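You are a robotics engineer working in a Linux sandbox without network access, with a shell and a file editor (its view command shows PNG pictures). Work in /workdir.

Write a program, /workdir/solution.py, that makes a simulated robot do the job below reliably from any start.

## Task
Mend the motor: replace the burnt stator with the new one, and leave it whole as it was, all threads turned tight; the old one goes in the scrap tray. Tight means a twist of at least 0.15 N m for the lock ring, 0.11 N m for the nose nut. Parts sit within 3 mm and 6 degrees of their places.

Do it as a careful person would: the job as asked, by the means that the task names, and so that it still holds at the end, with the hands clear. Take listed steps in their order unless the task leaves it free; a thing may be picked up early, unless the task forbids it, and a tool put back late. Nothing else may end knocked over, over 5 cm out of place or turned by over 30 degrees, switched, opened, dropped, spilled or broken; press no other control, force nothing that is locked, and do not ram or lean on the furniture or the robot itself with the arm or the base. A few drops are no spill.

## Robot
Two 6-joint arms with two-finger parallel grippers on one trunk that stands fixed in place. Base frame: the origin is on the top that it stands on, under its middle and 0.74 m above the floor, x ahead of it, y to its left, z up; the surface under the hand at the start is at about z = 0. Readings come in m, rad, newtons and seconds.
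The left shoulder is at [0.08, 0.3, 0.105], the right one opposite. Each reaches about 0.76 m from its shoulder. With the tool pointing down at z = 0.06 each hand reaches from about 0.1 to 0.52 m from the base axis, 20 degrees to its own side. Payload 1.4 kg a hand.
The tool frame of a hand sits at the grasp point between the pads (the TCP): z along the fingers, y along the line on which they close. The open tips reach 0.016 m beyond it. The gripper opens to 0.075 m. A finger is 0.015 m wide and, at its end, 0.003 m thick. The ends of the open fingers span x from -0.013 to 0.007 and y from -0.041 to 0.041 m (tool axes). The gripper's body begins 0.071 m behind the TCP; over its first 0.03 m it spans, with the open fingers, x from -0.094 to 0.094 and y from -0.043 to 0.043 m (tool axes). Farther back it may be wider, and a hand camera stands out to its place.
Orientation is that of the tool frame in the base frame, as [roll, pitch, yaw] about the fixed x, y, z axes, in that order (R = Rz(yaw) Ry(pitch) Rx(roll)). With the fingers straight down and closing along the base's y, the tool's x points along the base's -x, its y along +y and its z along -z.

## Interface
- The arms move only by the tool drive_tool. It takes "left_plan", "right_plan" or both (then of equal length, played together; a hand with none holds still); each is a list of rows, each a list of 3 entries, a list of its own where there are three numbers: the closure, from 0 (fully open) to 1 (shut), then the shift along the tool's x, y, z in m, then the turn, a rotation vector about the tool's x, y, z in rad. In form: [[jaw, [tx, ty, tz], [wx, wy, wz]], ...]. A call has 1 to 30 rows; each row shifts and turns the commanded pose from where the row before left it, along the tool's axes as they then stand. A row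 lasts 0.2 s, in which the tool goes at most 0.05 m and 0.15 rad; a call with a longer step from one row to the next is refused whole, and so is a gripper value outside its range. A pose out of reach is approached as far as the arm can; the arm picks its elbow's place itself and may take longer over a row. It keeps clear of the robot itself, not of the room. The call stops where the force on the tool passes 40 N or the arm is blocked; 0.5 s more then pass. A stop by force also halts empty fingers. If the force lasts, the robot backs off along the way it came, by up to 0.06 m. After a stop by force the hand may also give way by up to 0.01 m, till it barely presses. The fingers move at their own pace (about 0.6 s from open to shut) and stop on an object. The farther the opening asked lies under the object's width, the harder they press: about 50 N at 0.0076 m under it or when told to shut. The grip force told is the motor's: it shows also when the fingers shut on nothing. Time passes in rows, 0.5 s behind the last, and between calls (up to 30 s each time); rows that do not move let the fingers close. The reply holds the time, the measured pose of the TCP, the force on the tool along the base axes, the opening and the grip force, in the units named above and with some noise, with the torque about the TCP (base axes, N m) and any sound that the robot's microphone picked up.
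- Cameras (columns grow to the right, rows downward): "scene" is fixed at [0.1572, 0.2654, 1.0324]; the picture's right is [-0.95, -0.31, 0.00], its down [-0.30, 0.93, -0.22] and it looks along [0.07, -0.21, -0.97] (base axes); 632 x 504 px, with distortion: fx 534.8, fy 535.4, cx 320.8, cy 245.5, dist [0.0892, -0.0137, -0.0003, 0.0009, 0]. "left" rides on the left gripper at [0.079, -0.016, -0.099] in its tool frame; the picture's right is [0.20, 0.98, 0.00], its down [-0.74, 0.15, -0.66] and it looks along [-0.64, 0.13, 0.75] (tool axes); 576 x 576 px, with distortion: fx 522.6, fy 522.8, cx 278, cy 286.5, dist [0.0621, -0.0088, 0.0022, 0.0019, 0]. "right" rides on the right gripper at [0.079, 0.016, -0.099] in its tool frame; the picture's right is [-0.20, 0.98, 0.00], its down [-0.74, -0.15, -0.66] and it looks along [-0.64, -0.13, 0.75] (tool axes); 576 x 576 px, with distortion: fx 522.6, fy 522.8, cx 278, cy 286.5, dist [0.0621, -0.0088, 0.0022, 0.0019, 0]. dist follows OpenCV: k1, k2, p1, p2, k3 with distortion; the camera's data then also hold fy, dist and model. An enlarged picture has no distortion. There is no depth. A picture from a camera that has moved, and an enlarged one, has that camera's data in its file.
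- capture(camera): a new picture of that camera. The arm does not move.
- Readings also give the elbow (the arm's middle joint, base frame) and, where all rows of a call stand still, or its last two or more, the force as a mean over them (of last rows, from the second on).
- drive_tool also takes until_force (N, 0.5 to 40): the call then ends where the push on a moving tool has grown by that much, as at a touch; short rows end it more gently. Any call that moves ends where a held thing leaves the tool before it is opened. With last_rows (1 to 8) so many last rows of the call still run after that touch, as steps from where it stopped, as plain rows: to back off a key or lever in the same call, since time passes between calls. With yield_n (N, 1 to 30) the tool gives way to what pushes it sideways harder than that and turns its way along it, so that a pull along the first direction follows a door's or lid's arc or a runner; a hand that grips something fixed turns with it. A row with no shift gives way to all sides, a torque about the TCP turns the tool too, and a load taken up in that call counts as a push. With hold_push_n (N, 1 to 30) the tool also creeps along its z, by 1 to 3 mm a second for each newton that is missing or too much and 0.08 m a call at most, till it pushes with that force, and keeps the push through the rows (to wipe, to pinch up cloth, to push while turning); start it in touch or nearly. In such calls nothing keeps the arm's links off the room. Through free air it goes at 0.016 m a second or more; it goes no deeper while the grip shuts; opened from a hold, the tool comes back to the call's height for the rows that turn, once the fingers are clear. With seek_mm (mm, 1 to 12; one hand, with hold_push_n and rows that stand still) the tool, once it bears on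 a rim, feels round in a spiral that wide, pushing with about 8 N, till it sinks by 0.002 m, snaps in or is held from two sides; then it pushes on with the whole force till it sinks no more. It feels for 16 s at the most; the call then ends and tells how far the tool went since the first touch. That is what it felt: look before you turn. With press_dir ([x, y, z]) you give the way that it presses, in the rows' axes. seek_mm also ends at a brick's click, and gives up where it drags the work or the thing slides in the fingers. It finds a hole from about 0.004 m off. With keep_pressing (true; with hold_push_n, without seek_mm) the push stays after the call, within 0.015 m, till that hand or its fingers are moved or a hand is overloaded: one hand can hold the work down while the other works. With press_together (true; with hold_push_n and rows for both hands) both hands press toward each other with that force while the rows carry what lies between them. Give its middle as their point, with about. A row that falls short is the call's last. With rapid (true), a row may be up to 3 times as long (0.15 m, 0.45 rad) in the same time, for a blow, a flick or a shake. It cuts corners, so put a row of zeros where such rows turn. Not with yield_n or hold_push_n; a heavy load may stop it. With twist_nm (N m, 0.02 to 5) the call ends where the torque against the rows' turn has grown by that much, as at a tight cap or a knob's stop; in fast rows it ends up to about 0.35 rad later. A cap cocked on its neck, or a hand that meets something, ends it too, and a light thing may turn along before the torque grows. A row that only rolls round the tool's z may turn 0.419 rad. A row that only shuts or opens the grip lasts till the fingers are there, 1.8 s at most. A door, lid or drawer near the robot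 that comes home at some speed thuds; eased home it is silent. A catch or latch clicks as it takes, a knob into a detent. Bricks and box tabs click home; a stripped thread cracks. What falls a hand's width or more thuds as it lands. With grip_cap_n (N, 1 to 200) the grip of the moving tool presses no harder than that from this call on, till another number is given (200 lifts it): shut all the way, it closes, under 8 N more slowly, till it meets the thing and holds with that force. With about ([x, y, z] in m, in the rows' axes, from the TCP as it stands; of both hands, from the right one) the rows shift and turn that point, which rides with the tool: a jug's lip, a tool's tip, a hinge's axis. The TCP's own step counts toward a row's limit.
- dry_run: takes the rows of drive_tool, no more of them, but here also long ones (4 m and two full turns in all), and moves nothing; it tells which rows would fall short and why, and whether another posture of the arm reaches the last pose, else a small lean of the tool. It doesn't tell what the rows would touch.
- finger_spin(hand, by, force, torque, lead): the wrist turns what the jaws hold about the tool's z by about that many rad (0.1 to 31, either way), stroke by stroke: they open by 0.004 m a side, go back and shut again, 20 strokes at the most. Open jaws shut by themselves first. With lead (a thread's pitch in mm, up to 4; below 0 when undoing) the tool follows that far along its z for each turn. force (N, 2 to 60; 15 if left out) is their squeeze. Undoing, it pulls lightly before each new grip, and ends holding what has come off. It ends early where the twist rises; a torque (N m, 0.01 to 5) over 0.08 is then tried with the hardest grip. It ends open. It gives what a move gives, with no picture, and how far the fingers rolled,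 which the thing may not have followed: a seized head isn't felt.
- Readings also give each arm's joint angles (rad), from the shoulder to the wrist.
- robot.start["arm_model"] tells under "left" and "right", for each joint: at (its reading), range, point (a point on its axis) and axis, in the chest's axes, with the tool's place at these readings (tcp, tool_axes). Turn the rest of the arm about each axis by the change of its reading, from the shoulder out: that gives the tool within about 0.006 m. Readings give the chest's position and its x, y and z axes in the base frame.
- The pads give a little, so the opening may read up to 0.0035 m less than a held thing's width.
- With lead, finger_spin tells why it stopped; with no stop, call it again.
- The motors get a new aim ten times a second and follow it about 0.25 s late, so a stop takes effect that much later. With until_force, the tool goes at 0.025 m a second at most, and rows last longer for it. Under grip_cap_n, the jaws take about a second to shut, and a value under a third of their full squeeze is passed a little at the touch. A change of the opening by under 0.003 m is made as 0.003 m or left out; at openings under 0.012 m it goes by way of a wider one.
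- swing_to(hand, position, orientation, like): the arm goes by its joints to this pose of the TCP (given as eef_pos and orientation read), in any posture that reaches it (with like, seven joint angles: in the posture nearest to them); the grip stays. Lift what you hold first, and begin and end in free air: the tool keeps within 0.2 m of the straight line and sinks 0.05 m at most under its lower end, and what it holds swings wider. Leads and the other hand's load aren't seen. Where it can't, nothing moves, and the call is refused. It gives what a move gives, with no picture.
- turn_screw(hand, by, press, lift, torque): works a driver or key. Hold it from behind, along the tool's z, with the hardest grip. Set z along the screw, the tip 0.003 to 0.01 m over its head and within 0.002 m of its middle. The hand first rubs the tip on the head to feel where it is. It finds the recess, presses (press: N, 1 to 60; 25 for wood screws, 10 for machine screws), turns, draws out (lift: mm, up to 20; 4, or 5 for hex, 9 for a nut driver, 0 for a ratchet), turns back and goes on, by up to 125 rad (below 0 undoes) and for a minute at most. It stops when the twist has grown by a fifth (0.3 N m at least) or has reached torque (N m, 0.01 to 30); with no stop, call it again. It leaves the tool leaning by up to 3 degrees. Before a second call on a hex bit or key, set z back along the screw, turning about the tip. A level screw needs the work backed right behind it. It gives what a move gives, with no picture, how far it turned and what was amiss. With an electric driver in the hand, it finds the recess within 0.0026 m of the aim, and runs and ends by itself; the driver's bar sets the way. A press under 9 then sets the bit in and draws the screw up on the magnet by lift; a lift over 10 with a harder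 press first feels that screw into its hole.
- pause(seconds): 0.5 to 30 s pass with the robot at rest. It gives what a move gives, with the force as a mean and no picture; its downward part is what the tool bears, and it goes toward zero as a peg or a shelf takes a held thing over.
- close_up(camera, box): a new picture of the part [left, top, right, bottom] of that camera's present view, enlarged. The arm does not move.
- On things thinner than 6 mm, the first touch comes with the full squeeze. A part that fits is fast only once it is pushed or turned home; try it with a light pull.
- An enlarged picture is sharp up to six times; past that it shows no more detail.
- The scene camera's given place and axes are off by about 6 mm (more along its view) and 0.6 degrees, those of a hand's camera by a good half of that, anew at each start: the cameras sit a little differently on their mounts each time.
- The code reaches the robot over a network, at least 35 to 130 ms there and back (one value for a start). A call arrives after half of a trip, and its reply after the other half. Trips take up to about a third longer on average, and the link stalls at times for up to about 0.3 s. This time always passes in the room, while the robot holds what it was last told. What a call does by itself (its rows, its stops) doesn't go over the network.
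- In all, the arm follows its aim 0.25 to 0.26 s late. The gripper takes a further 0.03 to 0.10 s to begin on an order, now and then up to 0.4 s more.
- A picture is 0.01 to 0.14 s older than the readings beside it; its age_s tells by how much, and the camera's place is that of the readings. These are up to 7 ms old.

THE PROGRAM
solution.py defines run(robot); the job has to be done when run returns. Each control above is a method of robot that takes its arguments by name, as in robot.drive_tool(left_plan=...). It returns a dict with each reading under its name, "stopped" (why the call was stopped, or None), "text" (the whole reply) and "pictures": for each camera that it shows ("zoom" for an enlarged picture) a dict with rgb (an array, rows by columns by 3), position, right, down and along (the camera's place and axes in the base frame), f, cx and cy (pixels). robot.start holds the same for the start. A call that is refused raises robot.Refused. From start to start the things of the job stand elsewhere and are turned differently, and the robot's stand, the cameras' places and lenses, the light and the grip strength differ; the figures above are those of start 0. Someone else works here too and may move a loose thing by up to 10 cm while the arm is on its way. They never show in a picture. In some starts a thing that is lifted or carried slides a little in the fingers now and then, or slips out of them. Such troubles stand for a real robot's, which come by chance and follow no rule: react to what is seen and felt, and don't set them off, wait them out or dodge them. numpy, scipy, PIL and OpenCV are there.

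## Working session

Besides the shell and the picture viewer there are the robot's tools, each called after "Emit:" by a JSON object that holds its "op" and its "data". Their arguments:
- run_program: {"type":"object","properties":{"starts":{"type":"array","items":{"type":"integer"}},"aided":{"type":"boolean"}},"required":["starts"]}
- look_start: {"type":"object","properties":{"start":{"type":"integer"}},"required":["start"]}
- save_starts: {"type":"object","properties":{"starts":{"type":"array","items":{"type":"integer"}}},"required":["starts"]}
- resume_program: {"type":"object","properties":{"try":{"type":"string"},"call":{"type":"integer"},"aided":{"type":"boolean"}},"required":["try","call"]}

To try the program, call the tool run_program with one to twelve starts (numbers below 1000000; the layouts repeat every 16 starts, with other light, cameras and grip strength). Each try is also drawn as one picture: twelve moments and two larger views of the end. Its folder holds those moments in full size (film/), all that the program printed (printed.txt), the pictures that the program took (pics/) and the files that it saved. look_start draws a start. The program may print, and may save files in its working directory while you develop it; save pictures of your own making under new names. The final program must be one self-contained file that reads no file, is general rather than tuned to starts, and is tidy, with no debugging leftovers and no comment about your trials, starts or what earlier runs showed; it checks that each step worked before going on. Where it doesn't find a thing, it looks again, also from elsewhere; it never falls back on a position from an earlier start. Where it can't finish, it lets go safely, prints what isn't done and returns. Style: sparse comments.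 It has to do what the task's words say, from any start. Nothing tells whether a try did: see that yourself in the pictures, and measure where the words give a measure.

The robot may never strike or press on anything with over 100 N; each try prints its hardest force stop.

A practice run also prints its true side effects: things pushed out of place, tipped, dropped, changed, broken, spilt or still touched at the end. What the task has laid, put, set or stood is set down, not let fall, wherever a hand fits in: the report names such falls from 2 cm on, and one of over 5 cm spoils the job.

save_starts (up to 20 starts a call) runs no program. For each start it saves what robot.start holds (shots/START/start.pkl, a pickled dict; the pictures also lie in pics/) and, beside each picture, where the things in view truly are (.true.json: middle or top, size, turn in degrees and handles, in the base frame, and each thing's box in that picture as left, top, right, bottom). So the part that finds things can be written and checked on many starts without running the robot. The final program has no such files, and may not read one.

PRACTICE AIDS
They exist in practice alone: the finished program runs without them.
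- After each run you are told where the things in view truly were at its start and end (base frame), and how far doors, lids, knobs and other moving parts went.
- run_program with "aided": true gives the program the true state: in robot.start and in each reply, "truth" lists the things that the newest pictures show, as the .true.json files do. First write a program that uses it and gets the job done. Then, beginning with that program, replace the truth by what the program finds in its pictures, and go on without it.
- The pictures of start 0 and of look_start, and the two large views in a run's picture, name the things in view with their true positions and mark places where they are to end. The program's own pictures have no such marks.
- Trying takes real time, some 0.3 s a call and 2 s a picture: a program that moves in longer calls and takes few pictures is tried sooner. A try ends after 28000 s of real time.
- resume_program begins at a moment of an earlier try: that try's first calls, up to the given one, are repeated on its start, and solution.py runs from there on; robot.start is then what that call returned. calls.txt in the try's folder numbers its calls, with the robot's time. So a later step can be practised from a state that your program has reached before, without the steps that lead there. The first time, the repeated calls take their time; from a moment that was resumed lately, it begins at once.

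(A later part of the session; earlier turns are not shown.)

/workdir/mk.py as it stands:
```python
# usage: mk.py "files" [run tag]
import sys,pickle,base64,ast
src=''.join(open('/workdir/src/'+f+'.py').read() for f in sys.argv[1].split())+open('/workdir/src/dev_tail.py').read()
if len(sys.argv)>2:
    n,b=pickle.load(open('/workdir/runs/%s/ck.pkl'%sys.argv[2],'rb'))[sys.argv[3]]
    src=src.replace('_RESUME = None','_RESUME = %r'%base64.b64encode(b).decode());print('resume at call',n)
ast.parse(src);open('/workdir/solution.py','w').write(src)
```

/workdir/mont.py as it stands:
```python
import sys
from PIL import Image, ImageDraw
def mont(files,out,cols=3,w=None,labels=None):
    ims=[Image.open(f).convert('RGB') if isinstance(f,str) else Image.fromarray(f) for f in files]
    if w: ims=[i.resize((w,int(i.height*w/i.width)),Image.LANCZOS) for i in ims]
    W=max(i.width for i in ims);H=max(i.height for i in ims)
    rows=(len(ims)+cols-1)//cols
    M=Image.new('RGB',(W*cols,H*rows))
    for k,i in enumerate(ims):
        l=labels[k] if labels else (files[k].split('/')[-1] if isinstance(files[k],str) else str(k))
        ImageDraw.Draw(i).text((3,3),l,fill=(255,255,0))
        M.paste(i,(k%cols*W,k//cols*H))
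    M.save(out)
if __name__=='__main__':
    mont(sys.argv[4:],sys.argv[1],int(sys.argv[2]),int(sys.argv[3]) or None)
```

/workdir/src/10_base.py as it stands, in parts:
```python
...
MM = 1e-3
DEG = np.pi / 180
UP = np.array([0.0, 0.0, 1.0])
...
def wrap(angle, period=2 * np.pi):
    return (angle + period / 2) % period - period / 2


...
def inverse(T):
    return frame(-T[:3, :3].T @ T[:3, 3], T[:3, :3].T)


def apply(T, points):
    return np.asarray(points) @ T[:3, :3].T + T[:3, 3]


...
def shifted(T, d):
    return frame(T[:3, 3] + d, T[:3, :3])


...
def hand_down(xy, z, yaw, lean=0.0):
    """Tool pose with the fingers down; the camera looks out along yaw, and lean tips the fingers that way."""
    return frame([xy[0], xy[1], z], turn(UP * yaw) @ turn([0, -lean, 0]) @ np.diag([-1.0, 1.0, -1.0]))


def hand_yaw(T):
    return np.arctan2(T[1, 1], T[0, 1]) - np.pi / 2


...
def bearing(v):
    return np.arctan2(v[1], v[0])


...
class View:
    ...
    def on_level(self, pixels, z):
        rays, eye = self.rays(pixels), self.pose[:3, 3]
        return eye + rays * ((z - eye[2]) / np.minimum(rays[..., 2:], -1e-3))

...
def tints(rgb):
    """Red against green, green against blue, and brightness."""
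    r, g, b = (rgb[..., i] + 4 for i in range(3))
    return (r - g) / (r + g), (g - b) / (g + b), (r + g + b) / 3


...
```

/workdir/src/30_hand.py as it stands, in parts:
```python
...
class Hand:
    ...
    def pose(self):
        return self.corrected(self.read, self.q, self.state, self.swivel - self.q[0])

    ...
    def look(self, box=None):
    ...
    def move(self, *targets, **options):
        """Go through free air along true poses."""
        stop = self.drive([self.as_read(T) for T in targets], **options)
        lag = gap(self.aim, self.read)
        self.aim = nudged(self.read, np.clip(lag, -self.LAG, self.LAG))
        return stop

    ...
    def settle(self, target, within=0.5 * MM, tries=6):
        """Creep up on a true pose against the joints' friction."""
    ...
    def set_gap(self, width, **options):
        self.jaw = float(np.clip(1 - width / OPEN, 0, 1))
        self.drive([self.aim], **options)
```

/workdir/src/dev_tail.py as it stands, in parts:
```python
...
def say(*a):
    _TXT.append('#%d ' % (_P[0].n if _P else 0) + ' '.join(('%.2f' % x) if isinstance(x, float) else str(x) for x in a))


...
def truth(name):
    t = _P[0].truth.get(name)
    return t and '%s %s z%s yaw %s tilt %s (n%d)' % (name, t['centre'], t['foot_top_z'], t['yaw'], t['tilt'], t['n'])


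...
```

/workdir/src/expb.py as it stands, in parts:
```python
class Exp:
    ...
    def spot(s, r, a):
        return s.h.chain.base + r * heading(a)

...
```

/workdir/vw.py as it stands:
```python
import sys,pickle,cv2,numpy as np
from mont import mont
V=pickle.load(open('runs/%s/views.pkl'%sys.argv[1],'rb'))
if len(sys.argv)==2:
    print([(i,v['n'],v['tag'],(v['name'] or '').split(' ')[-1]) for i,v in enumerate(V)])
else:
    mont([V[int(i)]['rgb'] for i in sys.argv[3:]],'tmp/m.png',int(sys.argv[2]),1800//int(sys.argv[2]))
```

View /workdir/tmp/m.png

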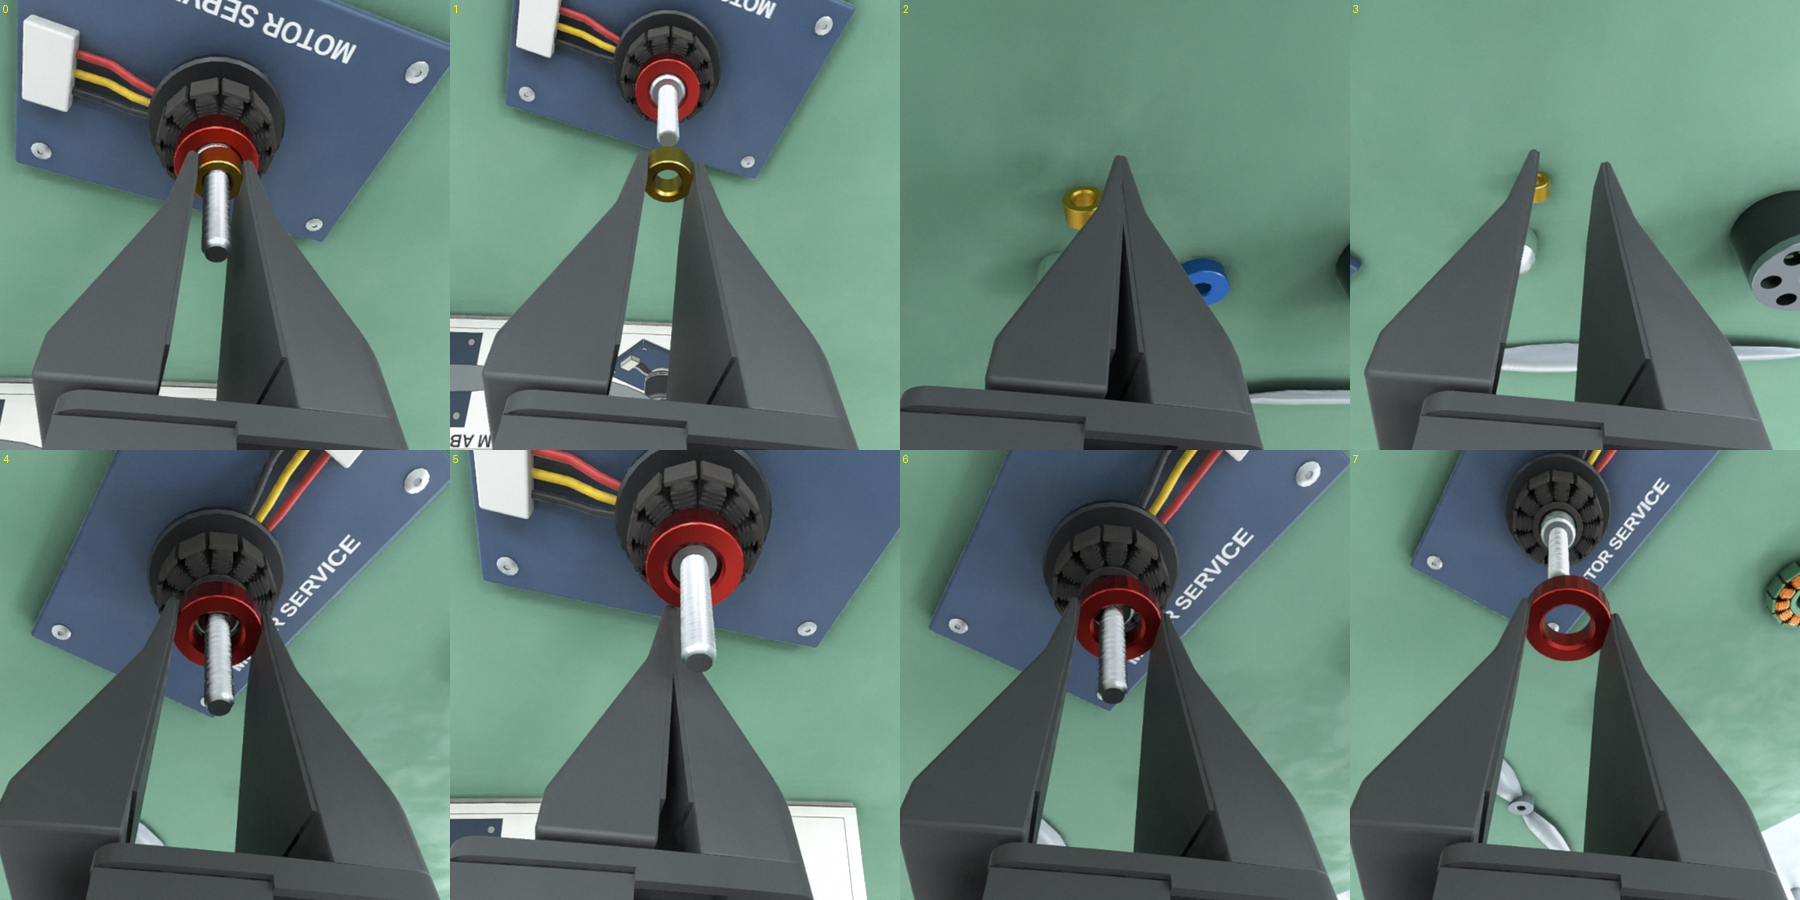

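```bash
cd /workdir && python3 vw.py 013_start0 4 1 7 14 21 46 54 58 60 15 52 53 56
```

```text
(no output)
```

View /workdir/tmp/m.png

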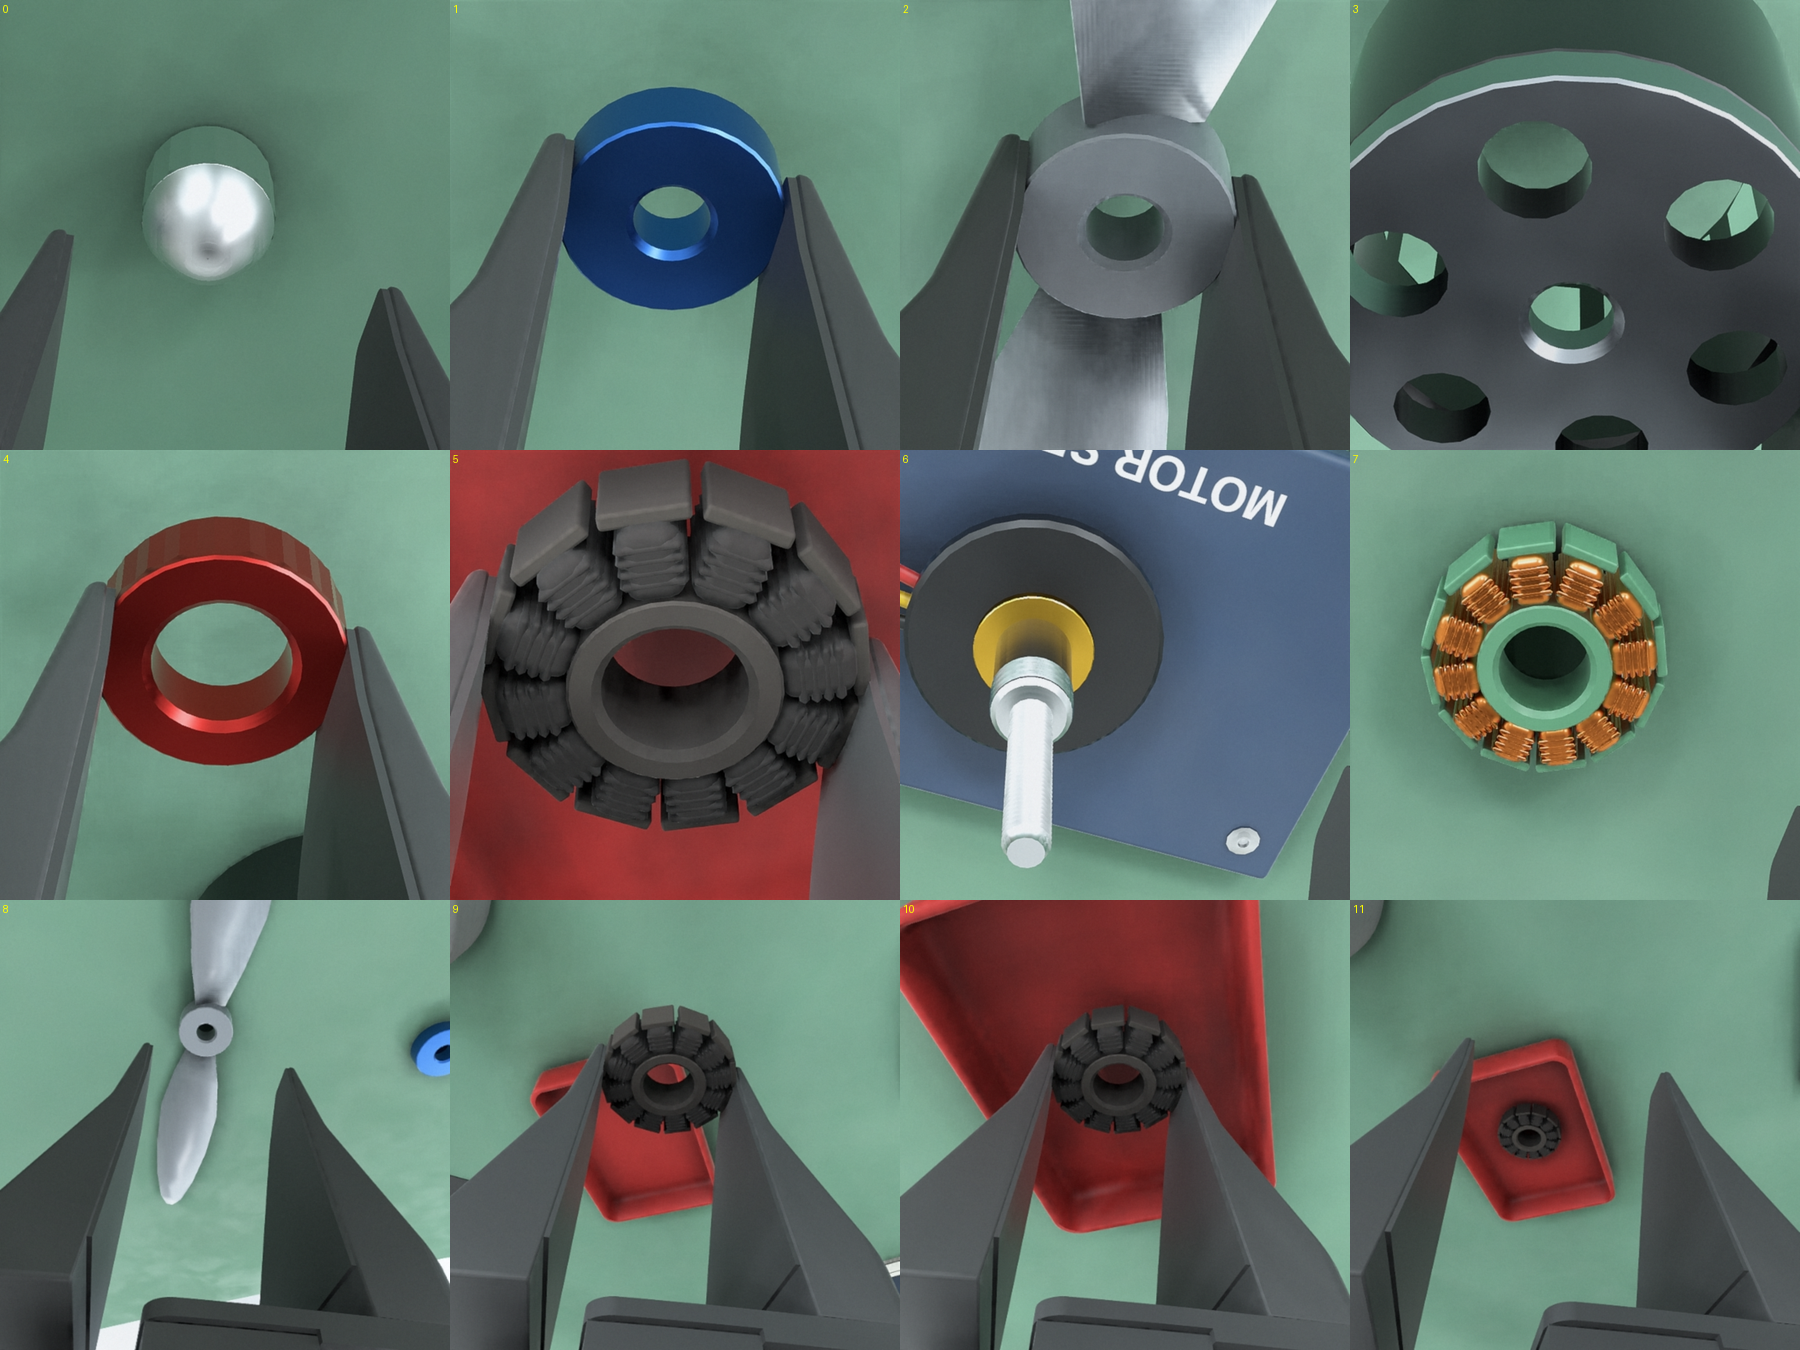

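```bash
cd /workdir && cat > src/exp5.py <<'EOF'


def copper(v):
    rg, gb, lv = tints(v.rgb)
    m = (rg > 0.1) & (gb > 0.15)
    lab, n = ndimage.label(ndimage.binary_closing(m, iterations=6))
    if not n: return None
    k = np.bincount(lab.ravel())[1:].argmax() + 1
    P = v.on_level(np.argwhere(m & (lab == k))[:, ::-1], 0.012)[:, :2]
    return np.array(cv2.minEnclosingCircle((P * 1000).astype(np.float32))[0]) / 1000


def run(robot):
    e = Exp(robot); h = e.h
    home = e.spot(0.25, 0.2)
    def pick(gap_):
        p = np.array(robot.truth['new stator']['centre'][:2]); pa = bearing(p - h.chain.base)
        h.set_gap(0.07)
        h.move(shifted(h.pose, UP * (0.12 - h.pose[2, 3])), hand_down(p, 0.12, pa), hand_down(p, 0.06, pa))
        p = copper(h.look())
        h.move(hand_down(p, 0.04, pa), hand_down(p, 0.0185, pa)); h.settle(hand_down(p, 0.0185, pa), MM, 2)
        h.set_gap(gap_); state('picked')
        h.move(hand_down(p, 0.06, pa)); state('lifted')
    def state(tag):
        h.look(); t = robot.truth['new stator']
        say(tag, 't', float(h.reply['clock']), 'rel', apply(inverse(h.pose), t['centre']) * 1e3, 'tilt', t['tilt'], 'yaw', round(wrap(t['yaw'] * DEG - hand_yaw(h.pose)) / DEG), 'w', h.width * 1e3, h.reply['left_grasp_force'], t['n'])
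    for gap_ in (0, 0.039):
        pick(gap_)
        for i in range(8):
            stop = h.move(hand_down(e.spot(0.2, 0.1), 0.06, 0.1), hand_down(e.spot(0.25, 0.5), 0.06, 0.5), hand_down(e.spot(0.25, 0.1), 0.06, 0.1), step=0.02)
            state('carried')
            if stop or h.reply['left_grasp_force'] < 2:
                h.move(hand_down(e.spot(0.2, 0.3), 0.13, 0.3)); h.set_gap(0.07); state('lost')
                if robot.truth['new stator']['tilt'] % 180 > 5: return
                pick(gap_)
        h.move(hand_down(home, 0.016, 0.2)); h.set_gap(0.07); h.move(hand_down(home, 0.06, 0.2)); state('put')
EOF
python3 mk.py "10_base 20_plate 30_hand expb exp5"
```

```text
(no output)
```

Emit:
{"op": "run_program", "data": {"starts": [0,16,1,2,3,13], "aided": true}}

```text
start 0: the program ran to its end; ended at 98 s after 67 calls; force stops 0; side effects: none; picture: runs/014_start0/film.png
truly, at the start (base frame, m): new stator middle [0.19, 0.178, 0.007], turned 155.0 degrees; rotor bell middle [0.325, 0.099, 0.041], turned -135.0 degrees; long propeller middle [0.325, 0.099, 0.065], turned -135.0 degrees; propeller washer middle [0.325, 0.099, 0.074], turned -135.0 degrees; nose nut middle [0.325, 0.099, 0.091], turned -135.0 degrees; burnt stator middle [0.325, 0.099, 0.029], turned -135.0 degrees; scrap tray top [0.168, -0.098, 0.004], turned -47.0 degrees; scrap tray middle [0.168, -0.098, 0.013], turned -47.0 degrees; leaflet middle [0.558, -0.138, 0.133], turned -121.0 degrees
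truly, at the end (base frame, m): new stator middle [0.305, 0.352, 0.007], turned -154.0 degrees; rotor bell middle [0.325, 0.099, 0.041], turned -135.0 degrees; long propeller middle [0.325, 0.099, 0.065], turned -135.0 degrees; propeller washer middle [0.325, 0.099, 0.074], turned -135.0 degrees; nose nut middle [0.325, 0.099, 0.091], turned -135.0 degrees; burnt stator middle [0.325, 0.099, 0.029], turned -135.0 degrees; scrap tray top [0.168, -0.098, 0.004], turned -47.0 degrees; scrap tray middle [0.168, -0.098, 0.013], turned -47.0 degrees; leaflet middle [0.558, -0.138, 0.133], turned -121.0 degrees

start 16: the program ran to its end; ended at 93 s after 67 calls; force stops 0; side effects: none; picture: runs/014_start16/film.png
truly, at the start (base frame, m): new stator middle [0.19, 0.178, 0.007], turned 155.0 degrees; rotor bell middle [0.325, 0.099, 0.041], turned -135.0 degrees; long propeller middle [0.325, 0.099, 0.065], turned -135.0 degrees; propeller washer middle [0.325, 0.099, 0.074], turned -135.0 degrees; nose nut middle [0.325, 0.099, 0.091], turned -135.0 degrees; burnt stator middle [0.325, 0.099, 0.029], turned -135.0 degrees; scrap tray top [0.168, -0.098, 0.004], turned -47.0 degrees; scrap tray middle [0.168, -0.098, 0.013], turned -47.0 degrees; leaflet middle [0.558, -0.138, 0.133], turned -121.0 degrees
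truly, at the end (base frame, m): new stator middle [0.311, 0.355, 0.007], turned -155.0 degrees; rotor bell middle [0.325, 0.099, 0.041], turned -135.0 degrees; long propeller middle [0.325, 0.099, 0.065], turned -135.0 degrees; propeller washer middle [0.325, 0.099, 0.074], turned -135.0 degrees; nose nut middle [0.325, 0.099, 0.091], turned -135.0 degrees; burnt stator middle [0.325, 0.099, 0.029], turned -135.0 degrees; scrap tray top [0.168, -0.098, 0.004], turned -47.0 degrees; scrap tray middle [0.168, -0.098, 0.013], turned -47.0 degrees; leaflet middle [0.558, -0.138, 0.133], turned -121.0 degrees

start 1: the program ran to its end; ended at 92 s after 69 calls; force stops 0; side effects: none; picture: runs/014_start1/film.png
truly, at the start (base frame, m): new stator middle [0.186, 0.123, 0.007], turned 135.0 degrees; rotor bell middle [0.396, 0.17, 0.041], turned -135.0 degrees; long propeller middle [0.396, 0.17, 0.065], turned -135.0 degrees; propeller washer middle [0.396, 0.17, 0.074], turned -135.0 degrees; nose nut middle [0.396, 0.17, 0.091], turned -135.0 degrees; burnt stator middle [0.396, 0.17, 0.029], turned -135.0 degrees; scrap tray top [0.326, -0.001, 0.004], turned -147.0 degrees; scrap tray middle [0.326, -0.001, 0.013], turned -147.0 degrees; leaflet middle [0.638, -0.055, 0.133], turned -121.0 degrees
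truly, at the end (base frame, m): new stator middle [0.311, 0.349, 0.007], turned -153.0 degrees; rotor bell middle [0.396, 0.17, 0.041], turned -135.0 degrees; long propeller middle [0.396, 0.17, 0.065], turned -135.0 degrees; propeller washer middle [0.396, 0.17, 0.074], turned -135.0 degrees; nose nut middle [0.396, 0.17, 0.091], turned -135.0 degrees; burnt stator middle [0.396, 0.17, 0.029], turned -135.0 degrees; scrap tray top [0.326, -0.001, 0.004], turned -147.0 degrees; scrap tray middle [0.326, -0.001, 0.013], turned -147.0 degrees; leaflet middle [0.638, -0.055, 0.133], turned -121.0 degrees

start 2: the program ran to its end; ended at 171 s after 163 calls; force stops 0; side effects: none; picture: runs/014_start2/film.png
truly, at the start (base frame, m): new stator middle [0.197, 0.255, 0.007], turned 24.0 degrees; rotor bell middle [0.361, 0.205, 0.041], turned -135.0 degrees; long propeller middle [0.361, 0.205, 0.065], turned -135.0 degrees; propeller washer middle [0.361, 0.205, 0.074], turned -135.0 degrees; lock ring middle [0.361, 0.205, 0.04], turned -135.0 degrees; nose nut middle [0.361, 0.205, 0.091], turned -135.0 degrees; burnt stator middle [0.361, 0.205, 0.029], turned -135.0 degrees; scrap tray top [0.291, 0.025, 0.004], turned 115.0 degrees; scrap tray middle [0.291, 0.025, 0.013], turned 115.0 degrees; leaflet middle [0.608, -0.011, 0.133], turned -128.0 degrees
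truly, at the end (base frame, m): new stator middle [0.197, 0.255, 0.007], turned 24.0 degrees; rotor bell middle [0.361, 0.205, 0.041], turned -135.0 degrees; long propeller middle [0.361, 0.205, 0.065], turned -135.0 degrees; propeller washer middle [0.361, 0.205, 0.074], turned -135.0 degrees; nose nut middle [0.361, 0.205, 0.091], turned -135.0 degrees; scrap tray top [0.291, 0.025, 0.004], turned 115.0 degrees; scrap tray middle [0.291, 0.025, 0.013], turned 115.0 degrees; leaflet middle [0.608, -0.011, 0.133], turned -128.0 degrees

start 3: the program ran to its end; ended at 191 s after 259 calls; force stops 0; side effects: none; picture: runs/014_start3/film.png
truly, at the start (base frame, m): new stator middle [0.136, 0.209, 0.007], turned -159.0 degrees; rotor bell middle [0.29, 0.134, 0.041], turned -135.0 degrees; long propeller middle [0.29, 0.134, 0.065], turned -135.0 degrees; propeller washer middle [0.29, 0.134, 0.074], turned -135.0 degrees; nose nut middle [0.29, 0.134, 0.091], turned -135.0 degrees; scrap tray top [0.244, -0.026, 0.004], turned -126.0 degrees; scrap tray middle [0.244, -0.026, 0.013], turned -126.0 degrees; leaflet middle [0.579, -0.016, 0.133], turned -139.0 degrees
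truly, at the end (base frame, m): new stator middle [0.136, 0.209, 0.007], turned -159.0 degrees; rotor bell middle [0.29, 0.134, 0.041], turned -135.0 degrees; long propeller middle [0.29, 0.134, 0.065], turned -135.0 degrees; propeller washer middle [0.29, 0.134, 0.074], turned -135.0 degrees; nose nut middle [0.29, 0.134, 0.091], turned -135.0 degrees; scrap tray top [0.244, -0.026, 0.004], turned -126.0 degrees; scrap tray middle [0.244, -0.026, 0.013], turned -126.0 degrees; leaflet middle [0.579, -0.016, 0.133], turned -139.0 degrees

start 13: the program ran to its end; ended at 171 s after 163 calls; force stops 0; side effects: none; picture: runs/014_start13/film.png
truly, at the start (base frame, m): new stator middle [0.182, 0.245, 0.007], turned 115.0 degrees; rotor bell middle [0.29, 0.205, 0.041], turned -135.0 degrees; long propeller middle [0.29, 0.205, 0.065], turned -135.0 degrees; propeller washer middle [0.29, 0.205, 0.074], turned -135.0 degrees; nose nut middle [0.29, 0.205, 0.091], turned -135.0 degrees; scrap tray top [0.184, -0.014, 0.004], turned -135.0 degrees; scrap tray middle [0.184, -0.014, 0.013], turned -135.0 degrees; leaflet middle [0.529, -0.014, 0.133], turned -126.0 degrees
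truly, at the end (base frame, m): new stator middle [0.182, 0.245, 0.007], turned 115.0 degrees; rotor bell middle [0.29, 0.205, 0.041], turned -135.0 degrees; long propeller middle [0.29, 0.205, 0.065], turned -135.0 degrees; propeller washer middle [0.29, 0.205, 0.074], turned -135.0 degrees; nose nut middle [0.29, 0.205, 0.091], turned -135.0 degrees; scrap tray top [0.184, -0.014, 0.004], turned -135.0 degrees; scrap tray middle [0.184, -0.014, 0.013], turned -135.0 degrees; leaflet middle [0.529, -0.014, 0.133], turned -126.0 degrees
```

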